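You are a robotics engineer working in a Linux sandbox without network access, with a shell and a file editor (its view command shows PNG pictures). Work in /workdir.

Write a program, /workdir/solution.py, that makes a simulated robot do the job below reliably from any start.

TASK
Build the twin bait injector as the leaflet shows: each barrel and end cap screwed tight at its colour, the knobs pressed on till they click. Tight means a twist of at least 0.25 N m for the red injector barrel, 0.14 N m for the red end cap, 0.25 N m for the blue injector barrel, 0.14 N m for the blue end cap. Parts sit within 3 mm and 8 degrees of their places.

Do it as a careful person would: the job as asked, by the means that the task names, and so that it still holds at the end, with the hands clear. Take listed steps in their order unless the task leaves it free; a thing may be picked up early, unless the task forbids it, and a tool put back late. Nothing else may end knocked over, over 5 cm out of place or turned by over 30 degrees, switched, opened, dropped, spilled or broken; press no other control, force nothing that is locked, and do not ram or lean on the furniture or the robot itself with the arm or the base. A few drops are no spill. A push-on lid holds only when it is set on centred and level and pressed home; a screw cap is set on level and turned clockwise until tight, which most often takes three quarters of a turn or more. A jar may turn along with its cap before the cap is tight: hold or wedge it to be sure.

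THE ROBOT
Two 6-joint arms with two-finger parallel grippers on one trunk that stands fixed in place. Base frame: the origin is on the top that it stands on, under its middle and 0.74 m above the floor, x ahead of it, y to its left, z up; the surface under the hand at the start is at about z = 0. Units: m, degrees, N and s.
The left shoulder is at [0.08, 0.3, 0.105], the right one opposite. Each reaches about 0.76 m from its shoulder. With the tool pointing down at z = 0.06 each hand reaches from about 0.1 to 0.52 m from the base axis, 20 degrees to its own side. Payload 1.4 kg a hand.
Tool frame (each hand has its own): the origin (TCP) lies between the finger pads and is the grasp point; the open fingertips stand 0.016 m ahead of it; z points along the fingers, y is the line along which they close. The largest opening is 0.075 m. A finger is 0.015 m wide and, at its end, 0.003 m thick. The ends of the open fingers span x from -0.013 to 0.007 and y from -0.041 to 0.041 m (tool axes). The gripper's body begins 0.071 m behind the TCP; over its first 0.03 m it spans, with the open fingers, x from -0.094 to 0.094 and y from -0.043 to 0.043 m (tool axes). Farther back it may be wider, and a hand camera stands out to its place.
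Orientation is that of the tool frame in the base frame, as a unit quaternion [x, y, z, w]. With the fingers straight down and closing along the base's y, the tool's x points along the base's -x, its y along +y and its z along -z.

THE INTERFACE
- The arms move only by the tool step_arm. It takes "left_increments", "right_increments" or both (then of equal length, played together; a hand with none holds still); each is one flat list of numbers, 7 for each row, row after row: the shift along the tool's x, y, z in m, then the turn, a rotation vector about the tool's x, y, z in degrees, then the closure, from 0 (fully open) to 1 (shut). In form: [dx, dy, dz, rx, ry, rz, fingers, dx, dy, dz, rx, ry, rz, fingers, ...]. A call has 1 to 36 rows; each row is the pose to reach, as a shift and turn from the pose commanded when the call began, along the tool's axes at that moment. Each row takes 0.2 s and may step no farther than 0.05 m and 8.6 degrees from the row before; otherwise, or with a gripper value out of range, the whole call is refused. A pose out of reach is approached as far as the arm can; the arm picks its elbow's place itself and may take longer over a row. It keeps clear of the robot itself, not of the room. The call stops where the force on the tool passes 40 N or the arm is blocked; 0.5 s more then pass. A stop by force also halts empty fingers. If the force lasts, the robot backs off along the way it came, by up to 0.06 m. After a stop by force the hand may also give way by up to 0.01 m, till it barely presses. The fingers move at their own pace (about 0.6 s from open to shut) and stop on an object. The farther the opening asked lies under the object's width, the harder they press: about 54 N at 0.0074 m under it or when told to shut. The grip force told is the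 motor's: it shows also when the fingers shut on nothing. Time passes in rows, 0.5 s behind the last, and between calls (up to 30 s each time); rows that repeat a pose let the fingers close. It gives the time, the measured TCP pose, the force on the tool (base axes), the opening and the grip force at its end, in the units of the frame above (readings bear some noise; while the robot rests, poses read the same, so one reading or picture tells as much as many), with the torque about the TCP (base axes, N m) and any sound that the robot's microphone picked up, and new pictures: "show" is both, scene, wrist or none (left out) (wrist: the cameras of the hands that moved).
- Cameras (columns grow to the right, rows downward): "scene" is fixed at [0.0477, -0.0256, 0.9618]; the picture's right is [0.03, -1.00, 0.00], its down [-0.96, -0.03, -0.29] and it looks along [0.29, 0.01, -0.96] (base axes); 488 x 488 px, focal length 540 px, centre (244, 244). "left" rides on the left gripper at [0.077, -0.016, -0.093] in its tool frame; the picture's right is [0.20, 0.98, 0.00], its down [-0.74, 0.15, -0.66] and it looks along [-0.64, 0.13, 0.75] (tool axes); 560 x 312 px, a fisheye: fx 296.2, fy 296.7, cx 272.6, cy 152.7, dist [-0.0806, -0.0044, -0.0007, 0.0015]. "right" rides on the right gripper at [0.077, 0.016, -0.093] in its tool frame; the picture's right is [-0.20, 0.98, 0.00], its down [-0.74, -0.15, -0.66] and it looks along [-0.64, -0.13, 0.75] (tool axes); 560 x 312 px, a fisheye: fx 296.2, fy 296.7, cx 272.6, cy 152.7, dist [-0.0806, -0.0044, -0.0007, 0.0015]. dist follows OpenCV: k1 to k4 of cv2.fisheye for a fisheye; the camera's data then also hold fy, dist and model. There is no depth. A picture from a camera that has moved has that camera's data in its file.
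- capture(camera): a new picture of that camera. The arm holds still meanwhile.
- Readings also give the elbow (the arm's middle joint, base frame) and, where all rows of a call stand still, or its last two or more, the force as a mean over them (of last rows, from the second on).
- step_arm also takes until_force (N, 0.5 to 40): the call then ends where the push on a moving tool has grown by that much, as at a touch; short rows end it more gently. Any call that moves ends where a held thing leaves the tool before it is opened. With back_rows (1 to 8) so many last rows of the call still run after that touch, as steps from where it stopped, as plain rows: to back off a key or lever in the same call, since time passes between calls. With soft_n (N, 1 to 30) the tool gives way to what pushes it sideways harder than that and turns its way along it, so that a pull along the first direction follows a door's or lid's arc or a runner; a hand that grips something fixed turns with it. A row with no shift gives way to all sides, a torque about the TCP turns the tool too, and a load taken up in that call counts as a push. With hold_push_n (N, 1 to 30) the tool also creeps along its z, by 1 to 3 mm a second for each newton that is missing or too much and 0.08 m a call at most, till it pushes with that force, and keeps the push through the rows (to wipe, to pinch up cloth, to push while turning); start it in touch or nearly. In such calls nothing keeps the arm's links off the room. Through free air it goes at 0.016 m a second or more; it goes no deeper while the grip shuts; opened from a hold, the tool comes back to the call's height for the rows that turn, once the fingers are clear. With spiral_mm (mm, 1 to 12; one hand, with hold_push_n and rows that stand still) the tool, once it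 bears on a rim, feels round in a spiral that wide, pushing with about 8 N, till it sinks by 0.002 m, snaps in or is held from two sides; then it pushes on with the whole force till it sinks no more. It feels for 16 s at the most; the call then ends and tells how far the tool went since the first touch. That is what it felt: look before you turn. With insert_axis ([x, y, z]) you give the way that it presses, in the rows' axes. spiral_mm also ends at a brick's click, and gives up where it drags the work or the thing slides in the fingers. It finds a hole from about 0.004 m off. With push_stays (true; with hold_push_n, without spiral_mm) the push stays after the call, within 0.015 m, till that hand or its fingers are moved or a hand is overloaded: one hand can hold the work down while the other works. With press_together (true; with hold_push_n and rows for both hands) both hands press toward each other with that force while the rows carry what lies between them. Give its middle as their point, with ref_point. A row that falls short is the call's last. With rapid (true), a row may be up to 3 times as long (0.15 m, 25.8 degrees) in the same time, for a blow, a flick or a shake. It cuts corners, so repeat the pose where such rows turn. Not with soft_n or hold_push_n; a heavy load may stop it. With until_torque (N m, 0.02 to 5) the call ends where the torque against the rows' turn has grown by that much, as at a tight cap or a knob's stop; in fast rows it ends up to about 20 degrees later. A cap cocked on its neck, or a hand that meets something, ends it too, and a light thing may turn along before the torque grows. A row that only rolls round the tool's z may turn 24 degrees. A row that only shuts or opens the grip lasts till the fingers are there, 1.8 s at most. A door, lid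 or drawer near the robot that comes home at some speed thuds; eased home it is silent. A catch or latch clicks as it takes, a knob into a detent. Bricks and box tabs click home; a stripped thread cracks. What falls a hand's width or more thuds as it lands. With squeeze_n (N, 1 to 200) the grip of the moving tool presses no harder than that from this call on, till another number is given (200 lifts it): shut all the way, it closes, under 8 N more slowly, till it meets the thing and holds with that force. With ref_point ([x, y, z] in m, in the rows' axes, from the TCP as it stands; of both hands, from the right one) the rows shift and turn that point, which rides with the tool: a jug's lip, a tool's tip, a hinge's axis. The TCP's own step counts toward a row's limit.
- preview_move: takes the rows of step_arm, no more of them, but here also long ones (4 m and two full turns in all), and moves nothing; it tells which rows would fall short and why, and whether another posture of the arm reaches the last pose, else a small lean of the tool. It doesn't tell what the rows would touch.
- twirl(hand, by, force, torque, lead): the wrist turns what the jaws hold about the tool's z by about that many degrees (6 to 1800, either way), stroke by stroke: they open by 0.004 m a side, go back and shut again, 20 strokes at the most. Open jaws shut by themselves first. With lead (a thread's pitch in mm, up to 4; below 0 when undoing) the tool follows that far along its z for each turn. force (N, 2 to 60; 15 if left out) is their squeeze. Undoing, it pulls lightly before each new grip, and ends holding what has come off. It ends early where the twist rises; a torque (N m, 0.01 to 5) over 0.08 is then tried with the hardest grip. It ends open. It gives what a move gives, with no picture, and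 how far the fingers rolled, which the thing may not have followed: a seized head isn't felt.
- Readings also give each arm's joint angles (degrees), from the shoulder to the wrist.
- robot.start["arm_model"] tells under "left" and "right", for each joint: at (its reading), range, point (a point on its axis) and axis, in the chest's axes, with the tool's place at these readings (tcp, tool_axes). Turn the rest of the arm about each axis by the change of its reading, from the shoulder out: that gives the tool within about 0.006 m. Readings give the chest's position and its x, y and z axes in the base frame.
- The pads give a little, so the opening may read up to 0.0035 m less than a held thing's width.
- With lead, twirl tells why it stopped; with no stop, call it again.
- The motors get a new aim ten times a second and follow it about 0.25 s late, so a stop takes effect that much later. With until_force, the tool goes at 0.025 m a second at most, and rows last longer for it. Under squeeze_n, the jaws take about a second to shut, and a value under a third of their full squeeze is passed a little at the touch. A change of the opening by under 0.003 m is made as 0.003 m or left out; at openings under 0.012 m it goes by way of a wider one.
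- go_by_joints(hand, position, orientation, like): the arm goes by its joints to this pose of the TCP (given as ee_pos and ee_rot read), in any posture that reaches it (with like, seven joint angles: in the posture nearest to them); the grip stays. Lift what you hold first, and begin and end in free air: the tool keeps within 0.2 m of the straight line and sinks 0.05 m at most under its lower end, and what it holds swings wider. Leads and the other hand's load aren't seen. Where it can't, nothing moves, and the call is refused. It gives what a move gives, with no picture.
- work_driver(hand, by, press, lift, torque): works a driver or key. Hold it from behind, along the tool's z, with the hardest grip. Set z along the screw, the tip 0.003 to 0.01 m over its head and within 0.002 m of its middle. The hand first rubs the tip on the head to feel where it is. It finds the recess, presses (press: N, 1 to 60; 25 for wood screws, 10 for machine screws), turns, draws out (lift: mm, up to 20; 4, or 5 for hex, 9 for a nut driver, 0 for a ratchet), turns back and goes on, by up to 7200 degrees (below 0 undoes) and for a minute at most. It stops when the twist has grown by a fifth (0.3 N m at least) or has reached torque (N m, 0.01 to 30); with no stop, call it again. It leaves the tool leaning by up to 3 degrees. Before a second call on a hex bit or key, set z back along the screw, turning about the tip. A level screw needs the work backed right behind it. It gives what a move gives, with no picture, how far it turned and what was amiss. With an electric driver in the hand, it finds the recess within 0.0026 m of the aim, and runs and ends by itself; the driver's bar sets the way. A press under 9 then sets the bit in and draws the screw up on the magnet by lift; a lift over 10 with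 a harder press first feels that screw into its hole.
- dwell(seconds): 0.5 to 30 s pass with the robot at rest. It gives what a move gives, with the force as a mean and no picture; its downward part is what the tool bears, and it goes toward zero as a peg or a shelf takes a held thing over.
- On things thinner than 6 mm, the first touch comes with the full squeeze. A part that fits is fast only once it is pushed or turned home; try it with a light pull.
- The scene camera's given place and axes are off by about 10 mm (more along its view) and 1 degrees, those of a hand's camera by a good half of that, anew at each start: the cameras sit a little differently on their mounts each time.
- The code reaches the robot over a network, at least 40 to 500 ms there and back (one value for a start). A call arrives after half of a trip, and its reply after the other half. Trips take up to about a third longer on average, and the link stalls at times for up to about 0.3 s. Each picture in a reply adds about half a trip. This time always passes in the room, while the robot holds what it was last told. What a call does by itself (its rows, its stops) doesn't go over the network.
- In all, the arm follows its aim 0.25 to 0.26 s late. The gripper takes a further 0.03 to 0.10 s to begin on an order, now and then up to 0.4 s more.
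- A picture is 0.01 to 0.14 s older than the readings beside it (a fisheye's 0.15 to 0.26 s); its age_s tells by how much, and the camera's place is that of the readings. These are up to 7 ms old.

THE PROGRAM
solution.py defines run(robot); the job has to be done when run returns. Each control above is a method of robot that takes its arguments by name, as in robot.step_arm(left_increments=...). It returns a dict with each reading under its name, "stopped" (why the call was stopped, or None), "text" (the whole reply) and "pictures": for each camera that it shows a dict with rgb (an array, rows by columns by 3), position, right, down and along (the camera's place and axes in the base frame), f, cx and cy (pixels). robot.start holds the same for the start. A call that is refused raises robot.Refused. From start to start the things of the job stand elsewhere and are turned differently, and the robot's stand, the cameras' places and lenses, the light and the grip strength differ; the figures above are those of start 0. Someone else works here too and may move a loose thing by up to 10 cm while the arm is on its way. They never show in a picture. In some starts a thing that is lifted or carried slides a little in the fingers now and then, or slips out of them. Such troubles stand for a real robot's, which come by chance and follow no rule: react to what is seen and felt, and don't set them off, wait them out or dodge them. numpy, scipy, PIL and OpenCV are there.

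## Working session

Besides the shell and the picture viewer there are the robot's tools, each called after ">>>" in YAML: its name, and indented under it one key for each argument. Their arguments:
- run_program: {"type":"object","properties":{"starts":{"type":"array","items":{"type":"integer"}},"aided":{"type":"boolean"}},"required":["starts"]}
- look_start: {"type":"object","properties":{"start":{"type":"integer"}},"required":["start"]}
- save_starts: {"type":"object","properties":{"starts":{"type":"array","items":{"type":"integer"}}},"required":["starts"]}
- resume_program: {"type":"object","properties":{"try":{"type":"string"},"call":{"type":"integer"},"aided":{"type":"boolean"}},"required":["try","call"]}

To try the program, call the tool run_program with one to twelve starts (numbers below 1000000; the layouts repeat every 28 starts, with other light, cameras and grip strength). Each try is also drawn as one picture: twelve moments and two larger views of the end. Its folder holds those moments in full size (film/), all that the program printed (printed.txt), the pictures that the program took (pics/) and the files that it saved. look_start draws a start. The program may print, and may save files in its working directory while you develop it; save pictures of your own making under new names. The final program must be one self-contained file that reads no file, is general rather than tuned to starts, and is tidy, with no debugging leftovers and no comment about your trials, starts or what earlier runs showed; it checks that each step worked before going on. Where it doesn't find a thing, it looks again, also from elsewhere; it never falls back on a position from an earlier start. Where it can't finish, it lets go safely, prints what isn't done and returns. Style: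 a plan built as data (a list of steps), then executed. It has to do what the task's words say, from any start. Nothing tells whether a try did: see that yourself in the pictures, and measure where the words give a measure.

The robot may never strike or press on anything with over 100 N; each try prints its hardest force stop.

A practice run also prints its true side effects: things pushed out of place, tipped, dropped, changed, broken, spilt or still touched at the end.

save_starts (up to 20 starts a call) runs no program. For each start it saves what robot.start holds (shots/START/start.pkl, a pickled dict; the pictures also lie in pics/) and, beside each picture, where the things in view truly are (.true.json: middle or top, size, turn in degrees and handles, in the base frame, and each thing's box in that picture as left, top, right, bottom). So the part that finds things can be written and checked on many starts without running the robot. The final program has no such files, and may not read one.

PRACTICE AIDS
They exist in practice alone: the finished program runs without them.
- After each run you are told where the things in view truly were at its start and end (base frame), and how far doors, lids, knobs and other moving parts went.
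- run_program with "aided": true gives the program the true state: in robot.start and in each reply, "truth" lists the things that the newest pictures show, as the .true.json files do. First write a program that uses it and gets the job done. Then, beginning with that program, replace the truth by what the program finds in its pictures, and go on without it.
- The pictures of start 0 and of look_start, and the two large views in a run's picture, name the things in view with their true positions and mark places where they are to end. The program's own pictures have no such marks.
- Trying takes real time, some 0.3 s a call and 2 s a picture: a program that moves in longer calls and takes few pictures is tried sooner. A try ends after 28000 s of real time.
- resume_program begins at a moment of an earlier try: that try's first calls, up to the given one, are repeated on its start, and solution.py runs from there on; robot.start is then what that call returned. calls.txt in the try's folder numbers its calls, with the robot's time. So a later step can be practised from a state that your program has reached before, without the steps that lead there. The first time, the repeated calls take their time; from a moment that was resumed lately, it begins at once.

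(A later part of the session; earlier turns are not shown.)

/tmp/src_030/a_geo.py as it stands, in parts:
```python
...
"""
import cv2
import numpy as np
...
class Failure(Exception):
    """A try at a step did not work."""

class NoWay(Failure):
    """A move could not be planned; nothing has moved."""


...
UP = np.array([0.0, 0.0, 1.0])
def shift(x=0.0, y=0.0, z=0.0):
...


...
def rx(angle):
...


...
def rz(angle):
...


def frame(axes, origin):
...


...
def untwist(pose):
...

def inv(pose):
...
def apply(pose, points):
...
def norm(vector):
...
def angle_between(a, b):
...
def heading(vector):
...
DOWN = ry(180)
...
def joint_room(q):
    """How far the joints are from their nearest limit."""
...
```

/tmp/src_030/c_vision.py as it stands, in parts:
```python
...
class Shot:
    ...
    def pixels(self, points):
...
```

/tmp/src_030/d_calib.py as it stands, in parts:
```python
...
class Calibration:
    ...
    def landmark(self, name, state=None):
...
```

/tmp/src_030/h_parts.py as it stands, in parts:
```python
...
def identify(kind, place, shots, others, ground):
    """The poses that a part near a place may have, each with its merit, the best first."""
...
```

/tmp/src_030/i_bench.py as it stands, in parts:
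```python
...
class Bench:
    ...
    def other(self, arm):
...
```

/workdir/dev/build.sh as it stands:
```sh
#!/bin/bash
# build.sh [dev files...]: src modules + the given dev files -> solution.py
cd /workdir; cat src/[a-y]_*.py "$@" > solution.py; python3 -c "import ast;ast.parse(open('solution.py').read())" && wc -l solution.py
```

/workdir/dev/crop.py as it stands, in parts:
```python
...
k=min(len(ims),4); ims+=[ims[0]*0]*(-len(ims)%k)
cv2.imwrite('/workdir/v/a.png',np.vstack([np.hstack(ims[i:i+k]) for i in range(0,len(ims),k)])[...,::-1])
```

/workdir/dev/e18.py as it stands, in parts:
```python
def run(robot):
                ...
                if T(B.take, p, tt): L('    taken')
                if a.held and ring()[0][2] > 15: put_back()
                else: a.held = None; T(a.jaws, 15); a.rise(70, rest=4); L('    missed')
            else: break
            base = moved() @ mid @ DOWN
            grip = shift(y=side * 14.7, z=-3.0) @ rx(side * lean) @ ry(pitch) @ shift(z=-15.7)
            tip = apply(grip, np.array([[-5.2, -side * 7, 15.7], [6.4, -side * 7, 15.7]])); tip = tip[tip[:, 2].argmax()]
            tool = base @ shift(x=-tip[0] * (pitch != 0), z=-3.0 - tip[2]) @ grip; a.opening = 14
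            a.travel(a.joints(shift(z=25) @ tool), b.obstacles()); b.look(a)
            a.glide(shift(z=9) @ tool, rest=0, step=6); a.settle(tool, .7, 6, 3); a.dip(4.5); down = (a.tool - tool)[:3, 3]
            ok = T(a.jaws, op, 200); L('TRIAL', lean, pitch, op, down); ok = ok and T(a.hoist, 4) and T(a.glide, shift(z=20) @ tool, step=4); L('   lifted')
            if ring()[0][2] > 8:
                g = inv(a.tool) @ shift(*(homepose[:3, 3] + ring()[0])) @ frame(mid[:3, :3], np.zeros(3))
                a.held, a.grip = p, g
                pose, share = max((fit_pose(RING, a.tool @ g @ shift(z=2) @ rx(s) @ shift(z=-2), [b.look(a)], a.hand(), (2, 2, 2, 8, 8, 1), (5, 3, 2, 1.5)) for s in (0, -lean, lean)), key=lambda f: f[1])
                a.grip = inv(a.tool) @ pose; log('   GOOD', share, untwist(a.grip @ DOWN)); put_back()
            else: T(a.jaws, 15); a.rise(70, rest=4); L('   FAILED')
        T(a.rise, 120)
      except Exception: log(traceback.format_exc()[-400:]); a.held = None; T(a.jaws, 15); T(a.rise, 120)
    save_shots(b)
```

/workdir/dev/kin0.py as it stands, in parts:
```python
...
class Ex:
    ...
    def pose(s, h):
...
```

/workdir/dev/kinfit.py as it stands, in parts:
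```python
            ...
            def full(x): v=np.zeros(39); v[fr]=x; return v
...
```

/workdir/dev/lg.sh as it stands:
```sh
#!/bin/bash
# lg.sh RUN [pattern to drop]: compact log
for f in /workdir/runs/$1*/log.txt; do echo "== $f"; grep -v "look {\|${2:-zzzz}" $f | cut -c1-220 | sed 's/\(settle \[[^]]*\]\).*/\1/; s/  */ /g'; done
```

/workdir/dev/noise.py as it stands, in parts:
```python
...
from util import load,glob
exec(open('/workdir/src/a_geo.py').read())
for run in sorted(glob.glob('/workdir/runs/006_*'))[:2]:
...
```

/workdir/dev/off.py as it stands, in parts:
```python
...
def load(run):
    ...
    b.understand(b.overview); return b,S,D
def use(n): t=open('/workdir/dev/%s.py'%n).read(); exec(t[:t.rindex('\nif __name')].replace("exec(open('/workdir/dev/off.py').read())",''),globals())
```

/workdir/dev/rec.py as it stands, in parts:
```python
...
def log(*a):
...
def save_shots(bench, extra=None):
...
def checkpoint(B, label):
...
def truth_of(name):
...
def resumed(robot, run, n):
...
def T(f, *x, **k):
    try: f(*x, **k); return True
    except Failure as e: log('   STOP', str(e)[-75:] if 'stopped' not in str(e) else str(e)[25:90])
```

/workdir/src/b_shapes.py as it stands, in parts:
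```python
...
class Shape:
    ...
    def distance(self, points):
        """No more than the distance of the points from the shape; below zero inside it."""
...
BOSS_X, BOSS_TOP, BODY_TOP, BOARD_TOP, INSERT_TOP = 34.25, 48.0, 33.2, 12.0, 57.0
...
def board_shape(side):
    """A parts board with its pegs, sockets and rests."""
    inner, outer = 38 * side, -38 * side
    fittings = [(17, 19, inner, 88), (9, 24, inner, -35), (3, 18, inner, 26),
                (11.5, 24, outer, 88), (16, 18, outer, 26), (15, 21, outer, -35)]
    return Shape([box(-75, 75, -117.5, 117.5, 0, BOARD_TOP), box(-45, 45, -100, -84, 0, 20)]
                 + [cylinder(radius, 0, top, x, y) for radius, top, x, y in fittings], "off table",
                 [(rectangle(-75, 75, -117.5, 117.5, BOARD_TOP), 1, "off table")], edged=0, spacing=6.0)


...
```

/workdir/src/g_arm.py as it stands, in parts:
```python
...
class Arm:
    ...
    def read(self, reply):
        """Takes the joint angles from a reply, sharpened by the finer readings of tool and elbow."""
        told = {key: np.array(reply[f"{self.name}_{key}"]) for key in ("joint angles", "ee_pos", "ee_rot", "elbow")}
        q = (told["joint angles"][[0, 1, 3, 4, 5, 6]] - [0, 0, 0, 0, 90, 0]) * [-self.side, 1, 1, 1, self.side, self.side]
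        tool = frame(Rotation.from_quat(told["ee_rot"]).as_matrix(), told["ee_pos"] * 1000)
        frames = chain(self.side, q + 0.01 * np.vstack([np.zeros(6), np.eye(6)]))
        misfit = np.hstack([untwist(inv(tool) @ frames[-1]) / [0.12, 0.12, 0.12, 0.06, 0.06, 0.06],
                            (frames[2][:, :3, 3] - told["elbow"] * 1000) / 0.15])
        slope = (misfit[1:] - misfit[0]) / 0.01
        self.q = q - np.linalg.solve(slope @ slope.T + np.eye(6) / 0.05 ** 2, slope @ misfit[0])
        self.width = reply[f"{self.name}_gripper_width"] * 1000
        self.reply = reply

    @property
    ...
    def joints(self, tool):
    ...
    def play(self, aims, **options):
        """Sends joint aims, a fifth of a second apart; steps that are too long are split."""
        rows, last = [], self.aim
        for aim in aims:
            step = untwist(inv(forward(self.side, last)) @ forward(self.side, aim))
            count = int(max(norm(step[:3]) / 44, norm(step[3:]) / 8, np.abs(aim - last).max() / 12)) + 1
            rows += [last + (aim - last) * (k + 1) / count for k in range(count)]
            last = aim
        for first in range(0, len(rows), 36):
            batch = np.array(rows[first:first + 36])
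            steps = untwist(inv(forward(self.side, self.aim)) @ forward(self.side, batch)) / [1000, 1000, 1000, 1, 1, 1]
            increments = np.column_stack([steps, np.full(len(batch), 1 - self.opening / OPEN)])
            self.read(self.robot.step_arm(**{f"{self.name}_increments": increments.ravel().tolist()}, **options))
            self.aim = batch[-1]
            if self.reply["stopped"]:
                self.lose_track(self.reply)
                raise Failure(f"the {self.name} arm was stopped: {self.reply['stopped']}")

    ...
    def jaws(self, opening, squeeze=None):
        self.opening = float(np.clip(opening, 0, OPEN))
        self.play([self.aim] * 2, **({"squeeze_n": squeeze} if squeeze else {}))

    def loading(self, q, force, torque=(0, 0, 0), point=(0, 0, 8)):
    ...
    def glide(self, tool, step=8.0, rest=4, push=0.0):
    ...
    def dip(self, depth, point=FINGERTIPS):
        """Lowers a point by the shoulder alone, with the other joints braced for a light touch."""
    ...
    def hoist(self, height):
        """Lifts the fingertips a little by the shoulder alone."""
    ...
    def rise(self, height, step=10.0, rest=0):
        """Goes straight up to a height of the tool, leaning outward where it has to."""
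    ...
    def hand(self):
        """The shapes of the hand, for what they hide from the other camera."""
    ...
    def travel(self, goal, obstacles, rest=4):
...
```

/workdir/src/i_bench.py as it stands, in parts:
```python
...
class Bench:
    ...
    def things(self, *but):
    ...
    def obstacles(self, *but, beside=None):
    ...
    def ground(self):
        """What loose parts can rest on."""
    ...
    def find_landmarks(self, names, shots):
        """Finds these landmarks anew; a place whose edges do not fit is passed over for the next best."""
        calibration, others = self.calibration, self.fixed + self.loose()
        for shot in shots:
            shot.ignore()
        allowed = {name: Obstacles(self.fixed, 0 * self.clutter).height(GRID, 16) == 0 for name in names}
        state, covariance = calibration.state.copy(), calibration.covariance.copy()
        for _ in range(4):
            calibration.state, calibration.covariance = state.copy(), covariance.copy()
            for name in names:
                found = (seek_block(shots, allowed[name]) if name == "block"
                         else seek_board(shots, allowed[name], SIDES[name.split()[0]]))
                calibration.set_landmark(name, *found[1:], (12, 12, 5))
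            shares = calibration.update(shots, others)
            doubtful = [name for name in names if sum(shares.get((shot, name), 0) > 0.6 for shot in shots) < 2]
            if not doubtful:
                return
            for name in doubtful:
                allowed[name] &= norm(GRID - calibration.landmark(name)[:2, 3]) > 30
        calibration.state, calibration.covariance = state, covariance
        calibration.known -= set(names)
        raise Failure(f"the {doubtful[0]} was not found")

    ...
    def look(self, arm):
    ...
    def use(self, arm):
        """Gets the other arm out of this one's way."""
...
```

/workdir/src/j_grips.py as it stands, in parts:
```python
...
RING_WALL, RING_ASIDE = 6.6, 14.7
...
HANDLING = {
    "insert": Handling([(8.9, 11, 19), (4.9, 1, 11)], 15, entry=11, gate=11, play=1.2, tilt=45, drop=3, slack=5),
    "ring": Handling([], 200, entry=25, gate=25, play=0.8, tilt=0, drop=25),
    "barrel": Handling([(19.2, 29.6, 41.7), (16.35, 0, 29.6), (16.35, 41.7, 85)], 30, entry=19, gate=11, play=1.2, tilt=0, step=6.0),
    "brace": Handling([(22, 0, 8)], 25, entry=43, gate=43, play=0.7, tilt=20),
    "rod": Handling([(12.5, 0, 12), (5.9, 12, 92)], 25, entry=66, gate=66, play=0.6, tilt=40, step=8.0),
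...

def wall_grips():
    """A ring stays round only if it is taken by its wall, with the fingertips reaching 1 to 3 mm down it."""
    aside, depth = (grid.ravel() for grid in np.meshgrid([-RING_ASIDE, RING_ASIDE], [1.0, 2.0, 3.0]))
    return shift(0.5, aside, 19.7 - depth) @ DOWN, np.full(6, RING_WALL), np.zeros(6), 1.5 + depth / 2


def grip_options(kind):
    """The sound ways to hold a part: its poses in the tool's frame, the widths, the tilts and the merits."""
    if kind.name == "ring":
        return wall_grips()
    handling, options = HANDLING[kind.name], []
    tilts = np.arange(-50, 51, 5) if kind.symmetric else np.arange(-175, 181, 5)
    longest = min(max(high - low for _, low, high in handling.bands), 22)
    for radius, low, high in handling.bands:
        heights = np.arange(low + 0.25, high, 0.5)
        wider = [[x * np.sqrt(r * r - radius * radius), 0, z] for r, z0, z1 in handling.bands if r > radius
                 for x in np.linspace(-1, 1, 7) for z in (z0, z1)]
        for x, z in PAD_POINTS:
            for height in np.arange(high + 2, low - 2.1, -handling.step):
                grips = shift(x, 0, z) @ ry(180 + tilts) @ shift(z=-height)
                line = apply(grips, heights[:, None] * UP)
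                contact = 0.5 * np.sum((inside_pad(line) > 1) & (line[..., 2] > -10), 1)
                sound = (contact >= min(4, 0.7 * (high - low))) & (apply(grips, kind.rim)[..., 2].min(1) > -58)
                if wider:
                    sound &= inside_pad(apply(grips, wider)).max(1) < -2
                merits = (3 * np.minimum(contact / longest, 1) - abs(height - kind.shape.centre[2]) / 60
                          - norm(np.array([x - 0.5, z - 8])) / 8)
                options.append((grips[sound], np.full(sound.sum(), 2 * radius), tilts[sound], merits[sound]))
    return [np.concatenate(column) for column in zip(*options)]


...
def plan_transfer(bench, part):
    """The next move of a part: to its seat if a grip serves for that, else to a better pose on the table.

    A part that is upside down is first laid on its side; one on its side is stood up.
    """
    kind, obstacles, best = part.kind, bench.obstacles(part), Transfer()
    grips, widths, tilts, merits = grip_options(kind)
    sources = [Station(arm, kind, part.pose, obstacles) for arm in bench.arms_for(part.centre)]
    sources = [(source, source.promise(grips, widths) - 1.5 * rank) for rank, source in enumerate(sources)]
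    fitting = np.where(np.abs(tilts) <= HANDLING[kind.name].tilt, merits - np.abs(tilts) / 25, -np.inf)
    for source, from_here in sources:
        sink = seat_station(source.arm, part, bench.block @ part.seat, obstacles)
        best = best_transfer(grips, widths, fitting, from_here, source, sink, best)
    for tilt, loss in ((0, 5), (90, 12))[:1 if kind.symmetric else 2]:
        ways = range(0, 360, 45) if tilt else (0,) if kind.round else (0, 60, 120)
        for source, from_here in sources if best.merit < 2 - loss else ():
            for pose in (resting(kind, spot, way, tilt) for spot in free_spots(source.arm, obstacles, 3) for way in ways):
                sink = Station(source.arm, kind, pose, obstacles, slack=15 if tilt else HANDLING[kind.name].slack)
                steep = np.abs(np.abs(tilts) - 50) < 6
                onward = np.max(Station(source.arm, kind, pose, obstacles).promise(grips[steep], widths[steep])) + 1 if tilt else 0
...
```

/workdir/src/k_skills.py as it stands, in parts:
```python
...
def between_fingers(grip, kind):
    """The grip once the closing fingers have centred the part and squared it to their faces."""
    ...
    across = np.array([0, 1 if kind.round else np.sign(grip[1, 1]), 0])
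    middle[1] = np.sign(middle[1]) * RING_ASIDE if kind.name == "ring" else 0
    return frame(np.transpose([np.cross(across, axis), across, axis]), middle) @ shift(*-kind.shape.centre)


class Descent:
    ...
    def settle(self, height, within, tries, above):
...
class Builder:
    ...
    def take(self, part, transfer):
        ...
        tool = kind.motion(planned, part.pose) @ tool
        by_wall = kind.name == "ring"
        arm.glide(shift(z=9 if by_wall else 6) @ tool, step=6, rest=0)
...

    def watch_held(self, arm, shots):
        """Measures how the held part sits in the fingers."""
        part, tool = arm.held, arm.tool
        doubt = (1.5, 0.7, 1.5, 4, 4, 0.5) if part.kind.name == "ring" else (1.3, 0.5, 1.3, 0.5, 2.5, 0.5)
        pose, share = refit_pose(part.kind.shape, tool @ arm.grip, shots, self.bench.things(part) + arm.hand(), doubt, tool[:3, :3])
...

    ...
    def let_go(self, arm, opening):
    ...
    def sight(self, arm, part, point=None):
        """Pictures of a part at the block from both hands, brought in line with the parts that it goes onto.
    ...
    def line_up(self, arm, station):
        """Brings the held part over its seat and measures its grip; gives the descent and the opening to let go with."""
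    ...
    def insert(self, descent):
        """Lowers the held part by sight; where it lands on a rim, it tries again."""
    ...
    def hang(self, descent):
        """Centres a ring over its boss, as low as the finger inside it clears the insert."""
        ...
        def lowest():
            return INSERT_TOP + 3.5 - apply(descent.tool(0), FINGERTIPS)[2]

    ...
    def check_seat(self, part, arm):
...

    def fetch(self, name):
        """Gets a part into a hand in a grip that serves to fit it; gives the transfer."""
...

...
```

```bash
cd /workdir; sed -n 88,122p src/e_find.py; sed -n 128,184p src/c_vision.py
```

```text
def fit_pose(shape, pose, shots, others, sigma, reaches, axes=np.eye(3), slack=0.5):
    """Fits a shape's edges to the shots; gives its pose and the share of its edges that was found.

    Sigma is the doubt about the given pose, along and about the axes; slack is that of the cameras' places.
    """
    pivot = frame(axes, apply(pose, shape.centre))
    doubts = np.concatenate([sigma, np.full(3 * len(shots), slack)])
    unknowns, prior = np.zeros(len(doubts)), np.diag(1 / doubts ** 2)
    seen_from = [(inv(shot.camera), others + fingers_at(shot.tool, shot.opening)) for shot in shots]
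    seen_from = [(view, [(other, view @ place) for other, place in near]) for view, near in seen_from]
    groups, sought = [], 0
    for reach in reaches:
        poses = pivot @ twist(unknowns[:6] + 1e-3 * np.vstack([np.zeros(6), np.eye(6)])) @ inv(pivot) @ pose
        change = untwist(inv(poses[0]) @ poses[1:]).T / 1e-3
        groups, sought = [], 0
        for k, (shot, (view, near)) in enumerate(zip(shots, seen_from)):
            own = slice(6 + 3 * k, 9 + 3 * k)
            found, offsets, count = shot.edges(shape, view @ shift(*unknowns[own]) @ poses[0], reach, near)
            rows = np.zeros((len(found), len(unknowns)))
            rows[:, :6], rows[:, own] = found @ change, found[:, :3] @ poses[0, :3, :3].T
            groups.append((rows, offsets))
            sought += count
        unknowns += robust_step(groups, prior, unknowns, reach)[0]
    share = sum(np.sum(np.abs(offsets) < 0.7) for _, offsets in groups) / max(sought, 12)
    return pivot @ twist(unknowns[:6]) @ inv(pivot) @ pose, share


def refit_pose(shape, pose, shots, others, sigma, axes=np.eye(3)):
    """Fits a shape that should be about where it was; only if that fails does it look farther."""
    near = fit_pose(shape, pose, shots, others, sigma, (3, 3, 2, 1.5), axes, 0.15)
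    if near[1] > 0.65:
        return near
    wider = [fit_pose(shape, pose, shots, others, np.multiply(sigma, 3), reaches, axes, 0.15)
             for reaches in ((7, 5, 3, 2, 1.5), (18, 12, 8, 5, 3, 2, 1.5))]
    return max([near] + wider, key=lambda fit: fit[1])
    def visible_edges(self, shape, view, others):
        """The shape's edge samples in sight, and which of them border on the background."""
        eye = inv(view)[:3, 3]
        sight = eye - shape.points
        one, two = np.sum(shape.one * sight, 1) > 0, np.sum(shape.two * sight, 1) > 0
        chosen = np.flatnonzero((one != two) | (one & two & shape.sharp))
        chosen = chosen[self.in_frame(self.project(apply(view, shape.points[chosen])))]
        chosen = chosen[~shape.hides(shape.points[chosen], eye, grow=-0.15)]
        for other, other_view in others:
            local = inv(other_view) @ view
            middle = apply(other_view, other.centre)
            rays = unit(apply(view, shape.points[chosen]))
            close = np.flatnonzero(norm(np.cross(rays, middle)) < other.radius + 2)
            if len(close):
                hidden = other.hides(apply(local, shape.points[chosen[close]]), apply(local, eye), grow=0.8, start=0.012)
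                chosen = np.delete(chosen, close[hidden])
        outline = one[chosen] != two[chosen]
        beside = shape.points[chosen[outline]] + 1.0 * shape.outward[chosen[outline]]
        outline[outline] = ~shape.hides(beside, eye, start=-np.inf)
        return chosen, outline

    def edges(self, shape, view, reach, others):
        """Seeks the shape's edges within reach pixels of where the view (camera from shape) puts them.

        Gives how each sample moves across its edge with a twist of the shape, how far off its edge
        lies, and how many were sought. A long reach goes by colour, a short one by contrast.
        """
        chosen, outline = self.visible_edges(shape, view, others)
        colours = np.where(outline, shape.colour, shape.inside[chosen])
        if reach > 3:
            chosen, colours = chosen[colours != ""], colours[colours != ""]
        points = shape.points[chosen]
        uv = self.project(apply(view, points))
        moves = np.stack([self.project(apply(view, points + 0.01 * axis)) - uv for axis in np.eye(3)], 2) / 0.01
        tangent = unit(np.einsum("nij,nj->ni", moves, shape.tangents[chosen]))
        normal = tangent[:, ::-1] * [1, -1]
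        slope = np.einsum("ni,nij->nj", normal, moves)
        sign = np.where(np.sum(slope * shape.outward[chosen], 1) < 0, -1, 1)[:, None]
        normal, slope = normal * sign, slope * sign
        steps = np.arange(-reach - 1.5, reach + 1.6, 0.5)
        lines = (uv[:, None, None] + steps[:, None] * normal[:, None, None]
                 + np.array([-1, 0, 1])[:, None, None] * tangent[:, None, None])
        if reach > 3:
            profile = np.zeros(lines.shape[::2])
            for colour in set(colours):
                profile[colours == colour] = sample(self.layer(colour), lines[colours == colour]).mean(1)
            contrast = 40 * (profile[:, :-4] - profile[:, 4:])
            steps = steps[2:-2]
        else:
            profile = sample(self.rgb, lines, cv2.INTER_CUBIC).mean(1)
            contrast = norm(profile[:, 2:] - profile[:, :-2])
            steps = steps[1:-1]
        offset, strength = best_peaks(contrast, steps, reach)
        found = strength > 7
        rows = np.hstack([slope, np.radians(np.cross(points, slope))])
        return rows[found], offset[found], len(chosen)
```

```bash
cd /workdir; sed -n 1,32p src/a_geo.py | grep -n -A3 "class "; python3 - <<'E'
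import sys; sys.path.insert(0,'dev'); from ed import *
sub('c_vision.py',"            if len(close):\n","            if len(close) and other.distance(apply(local, eye)) > 1:\n")
sub('a_geo.py',"class NoWay(",'class Slip(Failure):\n    """A held thing has left the fingers, if only for a moment."""\n\n\nclass NoWay(')
sub('g_arm.py','''                raise Failure(f"the {self.name} arm was stopped: {self.reply['stopped']}")''','''                raise (Slip if "left the tool" in self.reply["stopped"] else Failure)(self.reply["stopped"])''')
sub('g_arm.py','''        self.play([self.aim] * 2, **({"squeeze_n": squeeze} if squeeze else {}))
''','''        for _ in range(4):
            with suppress(Slip):
                return self.play([self.aim] * 2, **({"squeeze_n": squeeze} if squeeze else {}))
            log("   (jaws slip)", self.width)
''')
sub('a_geo.py',"import cv2","from contextlib import suppress\n\nimport cv2")
s=open('dev/rec.py').read().replace("str(e)[-75:] if 'stopped' not in str(e) else str(e)[25:90]","str(e)[:75]"); open('dev/rec.py','w').write(s)
s=open('dev/e18.py').read()
s=s.replace("            a.travel(a.joints(shift(z=25) @ tool), b.obstacles()); b.look(a)\n","            if not T(a.travel, a.joints(shift(z=25) @ tool), b.obstacles()): continue\n            b.look(a)\n")
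s=s.replace("[b.look(a)], a.hand(), (2, 2, 2, 8, 8, 1)","[sh], a.hand(), (2, 2, 2, 8, 8, 1)").replace("                a.held, a.grip = p, g\n","                a.held, a.grip = p, g; sh = b.look(a)\n")
open('dev/e18.py','w').write(s)
E
head -12 src/a_geo.py; dev/build.sh dev/rec.py dev/e18.py
```

```text
11:class Failure(Exception):
12-    """A try at a step did not work."""
13-
14-
15:class NoWay(Failure):
16-    """A move could not be planned; nothing has moved."""
17-
18-
"""Builds the twin bait injector with two arms, guided by the two hand cameras.

Lengths are in millimetres, angles in degrees, poses are 4 x 4 matrices.
"""
from contextlib import suppress

import cv2
import numpy as np
from scipy.spatial import ConvexHull
from scipy.spatial.transform import Rotation


2160 solution.py
```

>>> resume_program:
  try: "018_start24"
  call: 122
  aided: true

```text
start 24: the program ran to its end; ended at 922 s after 316 calls; force stops 0; side effects: none; picture: runs/034_start24/film.png
truly, at the start (base frame, m): blending block middle [0.288, 0.044, 0.024], turned -152.0 degrees; nozzle insert middle [0.24, 0.371, 0.01], turned -84.0 degrees; seal ring middle [0.274, 0.301, 0.023], turned -90.0 degrees; plunger rod middle [0.397, 0.225, 0.067], turned -90.0 degrees; barrel brace middle [0.217, 0.264, 0.024], turned -90.0 degrees; nozzle insert middle [0.31, -0.145, 0.01], turned 46.0 degrees; seal ring middle [0.236, -0.294, 0.023], turned -86.0 degrees; plunger rod middle [0.354, -0.21, 0.067], turned -86.0 degrees; link bar middle [0.177, -0.259, 0.024], turned -86.0 degrees; red injector barrel middle [0.397, 0.301, 0.055], turned -90.0 degrees; red end cap middle [0.313, 0.367, 0.008], turned 126.0 degrees; push knob middle [0.342, 0.266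, 0.023], turned 98.0 degrees; blue injector barrel middle [0.38, -0.304, 0.031], turned -167.0 degrees; blue end cap middle [0.312, -0.34, 0.015], turned -160.0 degrees; push knob middle [0.249, -0.124, 0.012], turned 174.0 degrees; injector parts board middle [0.309, 0.263, 0.012], turned -90.0 degrees
truly, at the end (base frame, m): blending block middle [0.229, 0.026, 0.024], turned -90.0 degrees; nozzle insert middle [0.228, 0.061, 0.048], turned 119.0 degrees; seal ring middle [0.404, 0.39, 0.002], turned -62.0 degrees; plunger rod middle [0.397, 0.225, 0.067], turned -90.0 degrees; barrel brace middle [0.217, 0.263, 0.024], turned -90.0 degrees; nozzle insert middle [0.228, -0.007, 0.048], turned 60.0 degrees; seal ring middle [0.235, -0.292, 0.023], turned -94.0 degrees; plunger rod middle [0.354, -0.209, 0.067], turned -87.0 degrees; link bar middle [0.177, -0.258, 0.024], turned -87.0 degrees; red injector barrel middle [0.397, 0.301, 0.055], turned -90.0 degrees; red end cap middle [0.313, 0.367, 0.008], turned 126.0 degrees; push knob middle [0.342, 0.266, 0.023], turned 99.0 degrees; blue injector barrel middle [0.38, -0.303, 0.031], turned -170.0 degrees; blue end cap middle [0.312, -0.34, 0.015], turned -161.0 degrees; push knob middle [0.249, -0.124, 0.012], turned 174.0 degrees; injector parts board middle [0.269, -0.252, 0.012], turned -87.0 degrees
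```

```bash
cd /workdir; dev/lg.sh 034 'settle\|held 0\|inspect\|take r' | cut -d' ' -f2,5-
```

```text
/workdir/runs/034_start24/log.txt
138 TRIAL 15 0 5.5 [0.79 1.07 1.31] 6.5 8.5 [ 0. -2. 0.] 1
141 lifted 6.5 7.6 [-1. 1. 17.] 2
142 GOOD 0.83 [ -0.15 -13.03 23.74 -16.8 0.89 -0.07]
152 put back 15.2 0.0 [-2. -5. 33.] 0
205 RECOVER (array([129., 89., -21.]), 0) [ 0.5 14.7 18.7] 1.99 0.0 [ 3.57 -14.27 18.7 ]
213 down [ 0.52 0.86 -0.29]
214 gripped 5.3 49.1 6.6 [-0.61 0. 0.36 0. 0.05 0. ]
217 taken 5.3 48.6 [130. 89. 14.] 1
220 missed 15.2 0.0 [130. 89. -21.] 0
224 RECOVER (array([130., 89., -21.]), 0) [ 0.5 14.7 18.7] 1.98 0.0 [ 2.98 -14.4 18.7 ]
229 down [ 1. -0.01 -1.12]
230 gripped 6.1 7.8 6.6 [-1.06 0. 1.16 0. 0.33 0. ]
233 taken 6.1 8.7 [129. 89. 12.] 1
236 missed 14.8 0.1 [129. 89. -21.] 0
240 RECOVER (array([129., 89., -21.]), 0) [ 0.5 -14.7 18.7] 1.99 0.0 [-4.01 14.15 18.7 ]
246 down [ 1.29 -0.25 -0.32]
247 (jaws slip) 5.3
248 gripped 5.3 50.8 6.6 [-1.18 0. 0.31 0. 0.12 0. ]
251 taken 5.3 50.9 [130. 89. 11.] 1
254 missed 15.6 0.0 [130. 89. -21.] 0
269 TRIAL 15 0 5.5 [ 1.31 -0.43 2.25] 7.2 7.6 [1. 1. 1.] 1
272 lifted 5.7 43.0 [-2. 1. 18.] 2
273 GOOD 0.77 [ 0.85 12.86 23. 15.62 -0.26 0.19]
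282 put back 15.6 0.0 [0. 0. 0.] 0
282 STOP no free way for the right arm
289 TRIAL 0 0 5.5 [ 0.79 -0.15 1.74] 6.5 7.9 [1. 1. 0.] 0
292 lifted 6.1 7.3 [-2. 0. 17.] 1
293 GOOD 0.81 [-0.25 14.49 20.67 0.56 -1.1 0.25]
302 put back 15.2 0.0 [0. 0. 0.] 0
310 TRIAL 15 20 5.5 [ 1.79 -1.06 2.04] 4.9 3.9 [1. 3. 3.] 4
313 lifted 4.9 3.6 [-3. 3. 18.] 4
314 GOOD 0.81 [ -6.08 14.01 23.68 9.74 -26.6 0.35]
324 put back 14.8 0.1 [0. 0. 0.] 0
335 TRIAL 15 0 4.5 [ 0.51 -0.72 1.59] 6.1 14.7 [1. 2. 1.] 0
338 lifted 6.1 15.4 [-2. 1. 18.] 1
339 GOOD 0.83 [-0.02 12.51 22.22 14.4 -0.36 -0.11]
349 put back 14.8 0.1 [-1. 1. 0.] 0
357 (jaws slip) 5.3
359 TRIAL 15 0 5.5 [ 0.69 -0.38 1.71] 5.3 47.9 [2. 3. 5.] 10
362 lifted 5.3 47.7 [-5. 1. 19.] 9
363 GOOD 0.85 [ 0.01 13.44 19.61 5.44 1.14 0.39]
374 put back 15.6 0.0 [-1. 1. 0.] 0
374 STOP no free way for the right arm
381 TRIAL 0 0 5.5 [ 1.59 -0.35 1.65] 6.1 8.0 [1. 1. 3.] 12
382 STOP stopped in row 3 (right hand): the held thing left the tool; the commanded 
383 lifted 4.6 0.1 [1. 2. 0.] 0
386 FAILED 14.8 0.0 [1. 2. 0.] 0
396 TRIAL 15 20 5.5 [ 1.89 -0.3 2.28] 6.5 6.2 [1. 3. 0.] 2
399 lifted 5.3 1.1 [-2. 3. 21.] 9
400 GOOD 0.81 [ -5.25 14.27 20.32 4.05 -20.07 0.59]
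413 put back 15.6 0.0 [0. 1. 0.] 0
422 TRIAL 15 0 4.5 [ 0.83 -0.05 1.41] 6.1 14.2 [2. 3. 8.] 21
425 lifted 6.1 14.8 [-4. 1. 23.] 20
426 GOOD 0.69 [-0.78 13.93 16.51 -3.48 5.09 0.55]
437 put back 14.8 0.1 [-1. 2. 0.] 0
```

```bash
cd /workdir; python3 - <<'E'
exec(open('/workdir/dev/off.py').read())
cal,S,D=load('034'); ims=[]
for s in S:
    if s.n in (141,146,152,217,273,314,363,426):
        im=np.clip(s.rgb,0,255).astype(np.uint8); c=s.pixels(apply(s.tool,[0,0,17])).astype(int)
        im=np.ascontiguousarray(cv2.resize(im[c[1]-55:c[1]+55,c[0]-65:c[0]+65],None,fx=2.6,fy=2.6,interpolation=cv2.INTER_CUBIC)); cv2.putText(im,str(s.n),(5,18),0,.6,(255,255,0),2); ims.append(im)
ims+=[ims[0]*0]*(-len(ims)%4)
cv2.imwrite('/workdir/v/a.png',np.vstack([np.hstack(ims[i:i+4]) for i in range(0,len(ims),4)])[...,::-1])
E
sed -n 140,156p runs/034*/calls.txt | tr '\n' ';'; awk '$1>=142 && $1<=153' runs/034*/log.txt | grep -v look | cut -c1-110
```

```text
140 335.8 s step_arm;141 336.1 s capture;142 336.5 s capture;143 339.3 s step_arm;144 339.6 s capture;145 342.2 s step_arm;146 342.5 s capture;147 345.2 s step_arm;148 348.3 s step_arm;149 351.5 s step_arm;150 352.9 s step_arm;151 355.3 s step_arm;152 355.5 s capture;153 359.1 s step_arm;154 359.4 s capture;155 363.8 s step_arm;156 364.0 s capture; 142   336    5    GOOD 0.83 [ -0.15 -13.03  23.74 -16.8    0.89  -0.07]
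 144   339    5   held 0.79 [ 0.22 -0.25 -0.01  0.11 -0.54  0.16]
 146   342    5   held 0.77 [-0.42  0.21  0.09 -0.05  0.52 -0.16]
 148   348    6   settle [ 1.26  0.9  -0.23] [ 0.08 -0.27 -0.17  0.11 -0.12  0.09]
 149   352    6   settle [-0.31  0.29  0.14] [ 0.09 -0.17 -0.24  0.15 -0.2  -0.02]
 152   355    6     put back 15.2 0.0 [-2. -5. 33.] 0
```

View /workdir/v/a.png

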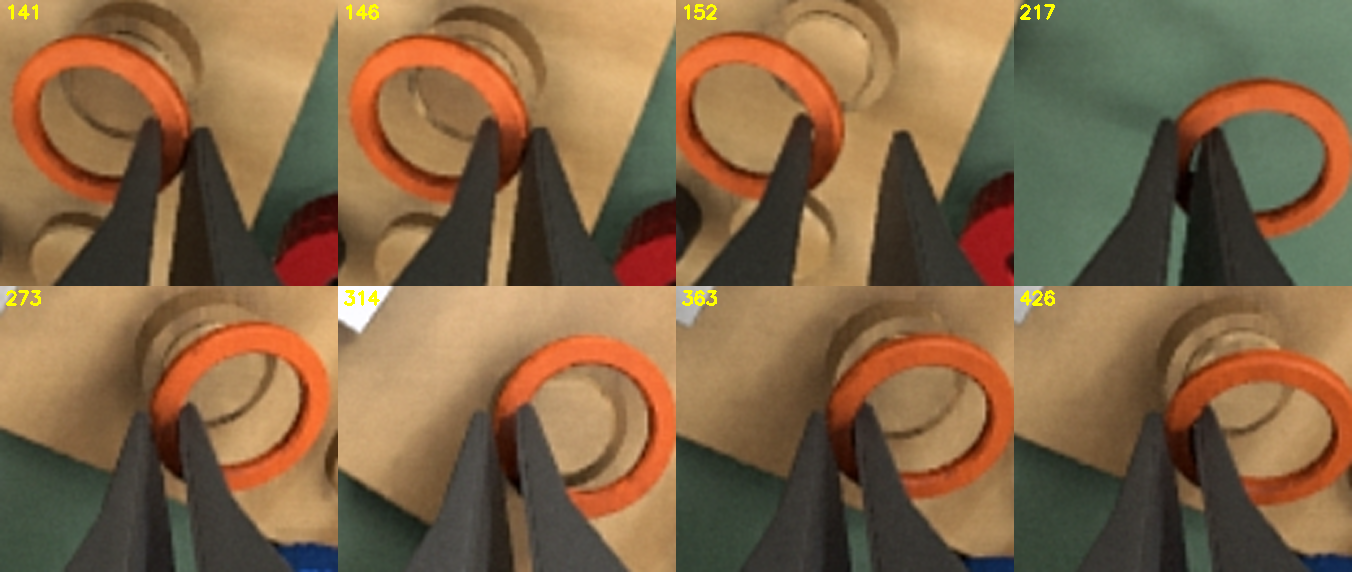

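```bash
cd /workdir; python3 - <<'E'
import sys; sys.path.insert(0,'dev'); from ed import *
sub('b_shapes.py','(15, 21, outer, -35)]','(15, 21, outer, -35), (11.6, 22.5, outer, -35)]')
cut('j_grips.py','def wall_grips():','def grip_options(','''def wall_grips(on_peg):
    """A ring stays round only if it is taken by its wall.

    On its peg there is next to no wall for the inner finger, so the outer one leans down to meet it.
    """
    lean, depths = (15, [1.8]) if on_peg else (0, [1.0, 2.0, 3.0])
    side, depth = (grid.ravel() for grid in np.meshgrid([-1, 1], depths))
    tools = shift(0.5, side * RING_ASIDE, 4 - depth) @ DOWN @ rx(side * lean) @ shift(z=-15.7)
    return inv(tools), np.full(len(side), RING_WALL), 0.0 * side, 1.5 + depth / 2


''')
sub('j_grips.py','''    if kind.name == "ring":
        return wall_grips()
''','')
sub('j_grips.py','''    grips, widths, tilts, merits = grip_options(kind)
''','''    if kind.name == "ring":
        home = bench.calibration.landmark(f"{part.side} board") @ part.home
        on_peg = norm(part.pose[:3, 3] - home[:3, 3]) < 4 and part.pose[2, 2] > 0.99
        if on_peg:
            part.pose = shift(*part.pose[:2, 3], home[2, 3])
    grips, widths, tilts, merits = wall_grips(on_peg) if kind.name == "ring" else grip_options(kind)
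''')
sub('k_skills.py','''    middle[1] = np.sign(middle[1]) * RING_ASIDE if kind.name == "ring" else 0
    return frame(np.transpose([np.cross(across, axis), across, axis]), middle) @ shift(*-kind.shape.centre)
''','''    return frame(np.transpose([np.cross(across, axis), across, axis]), middle * [1, 0, 1]) @ shift(*-kind.shape.centre)
''')
cut('k_skills.py','        by_wall = kind.name == "ring"','    def watch_held(','''        (self.pinch_wall if kind.name == "ring" else self.grasp)(arm, part, tool)
        log("  gripped", arm.width, arm.force, transfer.width, untwist(inv(transfer.grip) @ arm.grip))
        if not -5 < arm.width - transfer.width < 3 or arm.force < 1:
            raise Failure(f"the {part.name} was not gripped")
        arm.held, part.fitted = part, None
        if kind.name == "ring":
            arm.hoist(4)
        arm.rise(arm.tool[2, 3] + 35, step=6, rest=4)
        self.watch_held(arm, [bench.look(arm)])

    def grasp(self, arm, part, tool):
        arm.glide(shift(z=6) @ tool, step=6, rest=0)
        arm.settle(tool, 1.0, 4)
        arm.grip = between_fingers(inv(arm.tool) @ part.pose, part.kind)
        arm.jaws(0, HANDLING[part.kind.name].squeeze)

    def pinch_wall(self, arm, part, tool):
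        """Lowers the fingers astride a ring's wall till they touch down, and closes them on it."""
        arm.glide(shift(z=9) @ tool, step=6, rest=0)
        arm.settle(tool, 0.7, 6, 3)
        arm.dip(5.5)
        arm.grip = inv(tool) @ part.pose
        arm.jaws(RING_WALL - 2.1, HANDLING["ring"].squeeze)

''')
sub('k_skills.py','(1.5, 0.7, 1.5, 4, 4, 0.5)','(1.5, 0.7, 2, 4, 4, 0.5)')
sub('k_skills.py','INSERT_TOP + 3.5','INSERT_TOP + 2.8')
sub('g_arm.py','''        self.reply = reply
''','''        self.force, self.reply = reply[f"{self.name}_grasp_force"], reply
''')
sub('k_skills.py','''    def fetch(self, name):''','''    def centre_ring(self, arm, part):
        """Squares a ring that hangs on the rim of its boss by closing the jaws around it for a moment."""
        bench = self.bench
        axis = (bench.block @ part.seat)[:3, 3]
        tools = shift(*axis[:2], BOSS_TOP + 7) @ rz(heading(part.pose[:3, 2]) + np.array([90, -90, 60, -60, 120, -120])) @ DOWN
        tool = tools[np.argmax(joint_room(arm.joints(tools)) > 4)]
        arm.opening = 54
        arm.travel(arm.joints(shift(z=25) @ tool), bench.obstacles(part))
        bench.look(arm)
        arm.glide(shift(z=6) @ tool, step=6, rest=0)
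        arm.settle(tool, 0.5, 6)
        for opening in (39, 34, 54):
            arm.jaws(opening, 200)
            log("   centre", arm.width, arm.force)
        arm.rise(INSERT_TOP + 35, step=6, rest=4)

    def fetch(self, name):''')
E
cat > dev/e19.py <<'E'
def run(robot):
    B, b = resumed(robot, '018_start24', 122)
    try:
      for n, off in (('ring at red', (2.2, 0)), ('ring at blue', (-1, 2.5))):
        p = b.parts[n]; seat = p.seat; t = B.fetch(n); a = t.arm
        p.seat = shift(*off) @ seat; d, op = B.line_up(a, t.sink); B.hang(d); p.seat = seat; B.let_go(a, op)
        for k in range(4):
            B.check_seat(p, a); log('TRUTH', truth_of('ring'), truth_of('insert'))
            sh = B.sight(a, p)
            fits = identify(p.kind, apply(b.block @ seat, [0, 0, 10]), sh, b.things(p) + a.hand(), b.ground()); log('identify', [(round(m, 2), untwist(inv(b.block @ seat) @ q)[:3], round(angle_between(q[:3, 2], UP))) for m, q in fits[:2]])
            p.pose = fits[0][1]; p.fitted = None
            if p.pose[2, 3] < 36: break
            checkpoint(B, 'hanging'); B.centre_ring(a, p)
        B.check_seat(p, a); b.use(a)
      checkpoint(B, 'rings')
    except Exception: log(traceback.format_exc())
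    save_shots(b)
E
dev/build.sh dev/rec.py dev/e19.py
```

```text
2165 solution.py
```

>>> resume_program:
  try: "018_start24"
  call: 122
  aided: true

```text
start 24: the program ran to its end; ended at 524 s after 115 calls; force stops 0; side effects: none; picture: runs/035_start24/film.png
truly, at the start (base frame, m): blending block middle [0.288, 0.044, 0.024], turned -152.0 degrees; nozzle insert middle [0.24, 0.371, 0.01], turned -84.0 degrees; seal ring middle [0.274, 0.301, 0.023], turned -90.0 degrees; plunger rod middle [0.397, 0.225, 0.067], turned -90.0 degrees; barrel brace middle [0.217, 0.264, 0.024], turned -90.0 degrees; nozzle insert middle [0.31, -0.145, 0.01], turned 46.0 degrees; seal ring middle [0.236, -0.294, 0.023], turned -86.0 degrees; plunger rod middle [0.354, -0.21, 0.067], turned -86.0 degrees; link bar middle [0.177, -0.259, 0.024], turned -86.0 degrees; red injector barrel middle [0.397, 0.301, 0.055], turned -90.0 degrees; red end cap middle [0.313, 0.367, 0.008], turned 126.0 degrees; push knob middle [0.342, 0.266, 0.023], turned 98.0 degrees; blue injector barrel middle [0.38, -0.304, 0.031], turned -167.0 degrees; blue end cap middle [0.312, -0.34, 0.015], turned -160.0 degrees; push knob middle [0.249, -0.124, 0.012], turned 174.0 degrees; injector parts board middle [0.309, 0.263, 0.012], turned -90.0 degrees
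truly, at the end (base frame, m): blending block middle [0.229, 0.026, 0.024], turned -90.0 degrees; nozzle insert middle [0.228, 0.061, 0.048], turned 119.0 degrees; seal ring middle [0.229, 0.06, 0.036], turned -168.0 degrees; plunger rod middle [0.397, 0.225, 0.067], turned -90.0 degrees; barrel brace middle [0.217, 0.263, 0.024], turned -90.0 degrees; nozzle insert middle [0.228, -0.007, 0.048], turned 60.0 degrees; seal ring middle [0.228, -0.007, 0.043], turned -67.0 degrees; plunger rod middle [0.354, -0.21, 0.067], turned -86.0 degrees; link bar middle [0.176, -0.259, 0.024], turned -86.0 degrees; red injector barrel middle [0.397, 0.301, 0.055], turned -90.0 degrees; red end cap middle [0.313, 0.367, 0.008], turned 126.0 degrees; push knob middle [0.342, 0.266, 0.023], turned 98.0 degrees; blue injector barrel middle [0.38, -0.304, 0.031], turned -167.0 degrees; blue end cap middle [0.312, -0.34, 0.015], turned -160.0 degrees; push knob middle [0.249, -0.124, 0.012], turned 174.0 degrees; blue t-shirt middle [0.304, 0.537, 0.03], its own corners (two of the hem, then the upper outer ends) [[0.338, 0.65, 0.003], [0.246, 0.542, 0.002], [0.261, 0.528, 0.014], [0.379, 0.576, 0.001]], the middle of its top edge [0.275, 0.474, 0.005], 19% lying open
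```

```bash
cd /workdir; dev/lg.sh 035 'settle\|inspect\|take r' | cut -d' ' -f2,5- | sed "s/'seal ring', //g; s/'nozzle insert', //g; s/np.float64//g; s/array//g"
```

```text
/workdir/runs/035_start24/log.txt
127 plan ring at red left 1.78 True [224.34 59.62 58.2 ] [ 0.5 -13.63 21.63 -0. -178.46 23.49]
135 gripped 6.1 17.8 6.6 [ 0. -0. 0. -0. -0. -39.99]
138 held 0.85 [ 0.36 0.36 -1.81 0.7 1.09 -0.1 ]
143 held 0.83 [ 0.21 0.23 0.1 0.12 -0.55 0.14]
147 held 0.85 [ 0.34 0.09 0.13 0.01 0.09 -0.02]
152 check ring at red 0.84 [ 0.39 0.35 0.07 0.64 -2.18 0.05]
152 TRUTH [([0.229, 0.06, 0.036], 0), ([0.236, -0.294, 0.023], 0)] [([0.228, 0.061, 0.048], 0), ([0.228, -0.007, 0.048], 0)]
154 identify [((0.28), ([0.37, 0.33, 1.12]), 1)]
156 check ring at red 0.85 [ 0.41 0.38 -0.02 0.78 -1.83 0.02]
162 plan ring at blue right 1.68 True [223.86 -9.37 58.2 ] [ 0.5 13.63 21.63 0. -178.46 -23.49]
169 gripped 6.1 14.8 6.6 [ -0. -0. 0. -0. 0. -39.98]
172 held 0.82 [1.04 1.37 2.23 8.51 8.17 0.24]
177 held 0.69 [-0.14 0.69 -0.53 -0.03 -1.17 -0.06]
181 held 0.74 [-0.92 -1.33 2.34 -0.3 2.37 0.15]
186 check ring at blue 0.78 [ 0.69 -0.05 7.83 11.38 -18. 0.08]
186 TRUTH [([0.229, 0.06, 0.036], 0), ([0.228, -0.007, 0.043], 22)] [([0.228, 0.061, 0.048], 0), ([0.228, -0.007, 0.048], 0)]
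188 identify [((0.43), ([ 0.74, -0.17, 8.11]), 23), ((0.42), ([ 0.72, -0.14, 7.83]), 22)]
188 CHECKPOINT 188 hanging
193 centre 39.1 0.1
194 centre 33.8 0.0
195 centre 54.0 0.0
198 check ring at blue 0.72 [ 0.63 -0.11 7.51 11.98 -15.98 -0.06]
198 TRUTH [([0.229, 0.06, 0.036], 0), ([0.228, -0.007, 0.043], 22)] [([0.228, 0.061, 0.048], 0), ([0.228, -0.007, 0.048], 0)]
200 identify [((0.43), ([ 0.65, -0.15, 7.92]), 23), ((0.38), ([ 0.64, -0. , 7.44]), 21)]
200 CHECKPOINT 200 hanging
206 centre 39.1 0.0
207 centre 33.8 0.0
208 centre 54.0 0.1
211 check ring at blue 0.63 [ 0.57 -0.07 7.23 11.63 -15.28 -0.01]
211 TRUTH [([0.229, 0.06, 0.036], 0), ([0.228, -0.007, 0.043], 22)] [([0.228, 0.061, 0.048], 0), ([0.228, -0.007, 0.048], 0)]
213 identify [((0.38), ([ 0.48, -0.16, 7.59]), 23), ((0.3), ([0.12, 0.02, 7.24]), 23)]
213 CHECKPOINT 213 hanging
219 centre 39.1 0.1
220 centre 33.8 0.0
221 centre 54.0 0.1
224 check ring at blue 0.69 [ 0.54 -0.23 7.81 12.01 -17.79 -0.09]
224 TRUTH [([0.229, 0.06, 0.036], 0), ([0.228, -0.007, 0.043], 22)] [([0.228, 0.061, 0.048], 0), ([0.228, -0.007, 0.048], 0)]
226 identify [((0.48), ([ 0.63, -0.21, 7.86]), 23), ((0.45), ([ 0.61, -0.24, 7.87]), 23)]
226 CHECKPOINT 226 hanging
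231 centre 39.1 0.1
232 centre 33.8 0.0
233 centre 54.0 0.0
236 check ring at blue 0.77 [ 0.48 -0.14 7.63 9.32 -16.46 0.02]
237 CHECKPOINT 237 rings
```

```bash
cd /workdir; python3 - <<'E'
import sys; sys.path.insert(0,'dev'); from ed import *
cut('k_skills.py','    def centre_ring(','    def fetch(self, name):','''    def press_ring(self, arm, part):
        """Pushes a ring that sits askew on its boss down, with the fingers astride the boss."""
        bench = self.bench
        axis = (bench.block @ part.seat)[:2, 3]
        tools = shift(*axis, BOSS_TOP + 17) @ rz(heading(part.pose[:3, 2]) + np.array([90, -90, 60, -60, 120, -120])) @ DOWN
        tool = tools[np.argmax(joint_room(arm.joints(tools)) > 4)]
        arm.opening = 28
        arm.travel(arm.joints(shift(z=20) @ tool), bench.obstacles(part))
        bench.look(arm)
        arm.settle(tool, 0.6, 6, 8)
        arm.glide(shift(z=BODY_TOP + 4 - BOSS_TOP) @ tool, step=2, push=1.5)
        log("   pressed", (arm.tool - tool)[:3, 3])
        arm.rise(INSERT_TOP + 35, step=6, rest=4)

''')
E
cat > dev/e17.py <<'E'
def run(robot):
    B, b = resumed(robot, '035_start24', 188)
    try:
        p = b.parts['ring at blue']; a = b.arms['right']
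        for k in range(3):
            B.press_ring(a, p); B.check_seat(p, a); log('TRUTH', truth_of('ring'))
            if p.pose[2, 3] < 35: break
        b.use(a); checkpoint(B, 'rings')
        t = B.fetch('red barrel'); checkpoint(B, 'fetched'); d, op = B.line_up(t.arm, t.sink); B.insert(d)
        t.arm.glide(d.tool(-3), step=2, push=2); b.look(t.arm); log('TRUTH', d.height, truth_of('red inj')); b.use(t.arm); checkpoint(B, 'barrel on')
    except Exception: log(traceback.format_exc())
    save_shots(b)
E
dev/build.sh dev/rec.py dev/e17.py
```

```text
2158 solution.py
```

>>> resume_program:
  try: "035_start24"
  call: 188
  aided: true

```text
start 24: the program ran to its end; ended at 545 s after 41 calls; force stops 0; side effects: twin barrel red is still touched; picture: runs/036_start24/film.png
truly, at the start (base frame, m): blending block middle [0.288, 0.044, 0.024], turned -152.0 degrees; nozzle insert middle [0.24, 0.371, 0.01], turned -84.0 degrees; seal ring middle [0.274, 0.301, 0.023], turned -90.0 degrees; plunger rod middle [0.397, 0.225, 0.067], turned -90.0 degrees; barrel brace middle [0.217, 0.264, 0.024], turned -90.0 degrees; nozzle insert middle [0.31, -0.145, 0.01], turned 46.0 degrees; seal ring middle [0.236, -0.294, 0.023], turned -86.0 degrees; plunger rod middle [0.354, -0.21, 0.067], turned -86.0 degrees; link bar middle [0.177, -0.259, 0.024], turned -86.0 degrees; red injector barrel middle [0.397, 0.301, 0.055], turned -90.0 degrees; red end cap middle [0.313, 0.367, 0.008], turned 126.0 degrees; push knob middle [0.342, 0.266, 0.023], turned 98.0 degrees; blue injector barrel middle [0.38, -0.304, 0.031], turned -167.0 degrees; blue end cap middle [0.312, -0.34, 0.015], turned -160.0 degrees; push knob middle [0.249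, -0.124, 0.012], turned 174.0 degrees; injector parts board middle [0.309, 0.263, 0.012], turned -90.0 degrees
truly, at the end (base frame, m): blending block middle [0.229, 0.026, 0.024], turned -90.0 degrees; seal ring middle [0.229, 0.06, 0.036], turned -168.0 degrees; plunger rod middle [0.397, 0.225, 0.067], turned -90.0 degrees; barrel brace middle [0.217, 0.263, 0.024], turned -90.0 degrees; nozzle insert middle [0.228, -0.007, 0.048], turned 60.0 degrees; seal ring middle [0.229, -0.008, 0.036], turned -65.0 degrees; plunger rod middle [0.354, -0.21, 0.067], turned -86.0 degrees; link bar middle [0.176, -0.259, 0.024], turned -86.0 degrees; red injector barrel middle [0.229, 0.06, 0.085], turned -67.0 degrees; red end cap middle [0.313, 0.367, 0.008], turned 126.0 degrees; blue injector barrel middle [0.38, -0.304, 0.031], turned -167.0 degrees; blue end cap middle [0.312, -0.34, 0.015], turned -160.0 degrees; push knob middle [0.249, -0.124, 0.012], turned 174.0 degrees; injector parts board middle [0.309, 0.263, 0.012], turned -90.0 degrees; injector parts board middle [0.268, -0.254, 0.012], turned -86.0 degrees; leaflet middle [0.555, 0.026, 0.133], turned -87.0 degrees
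```

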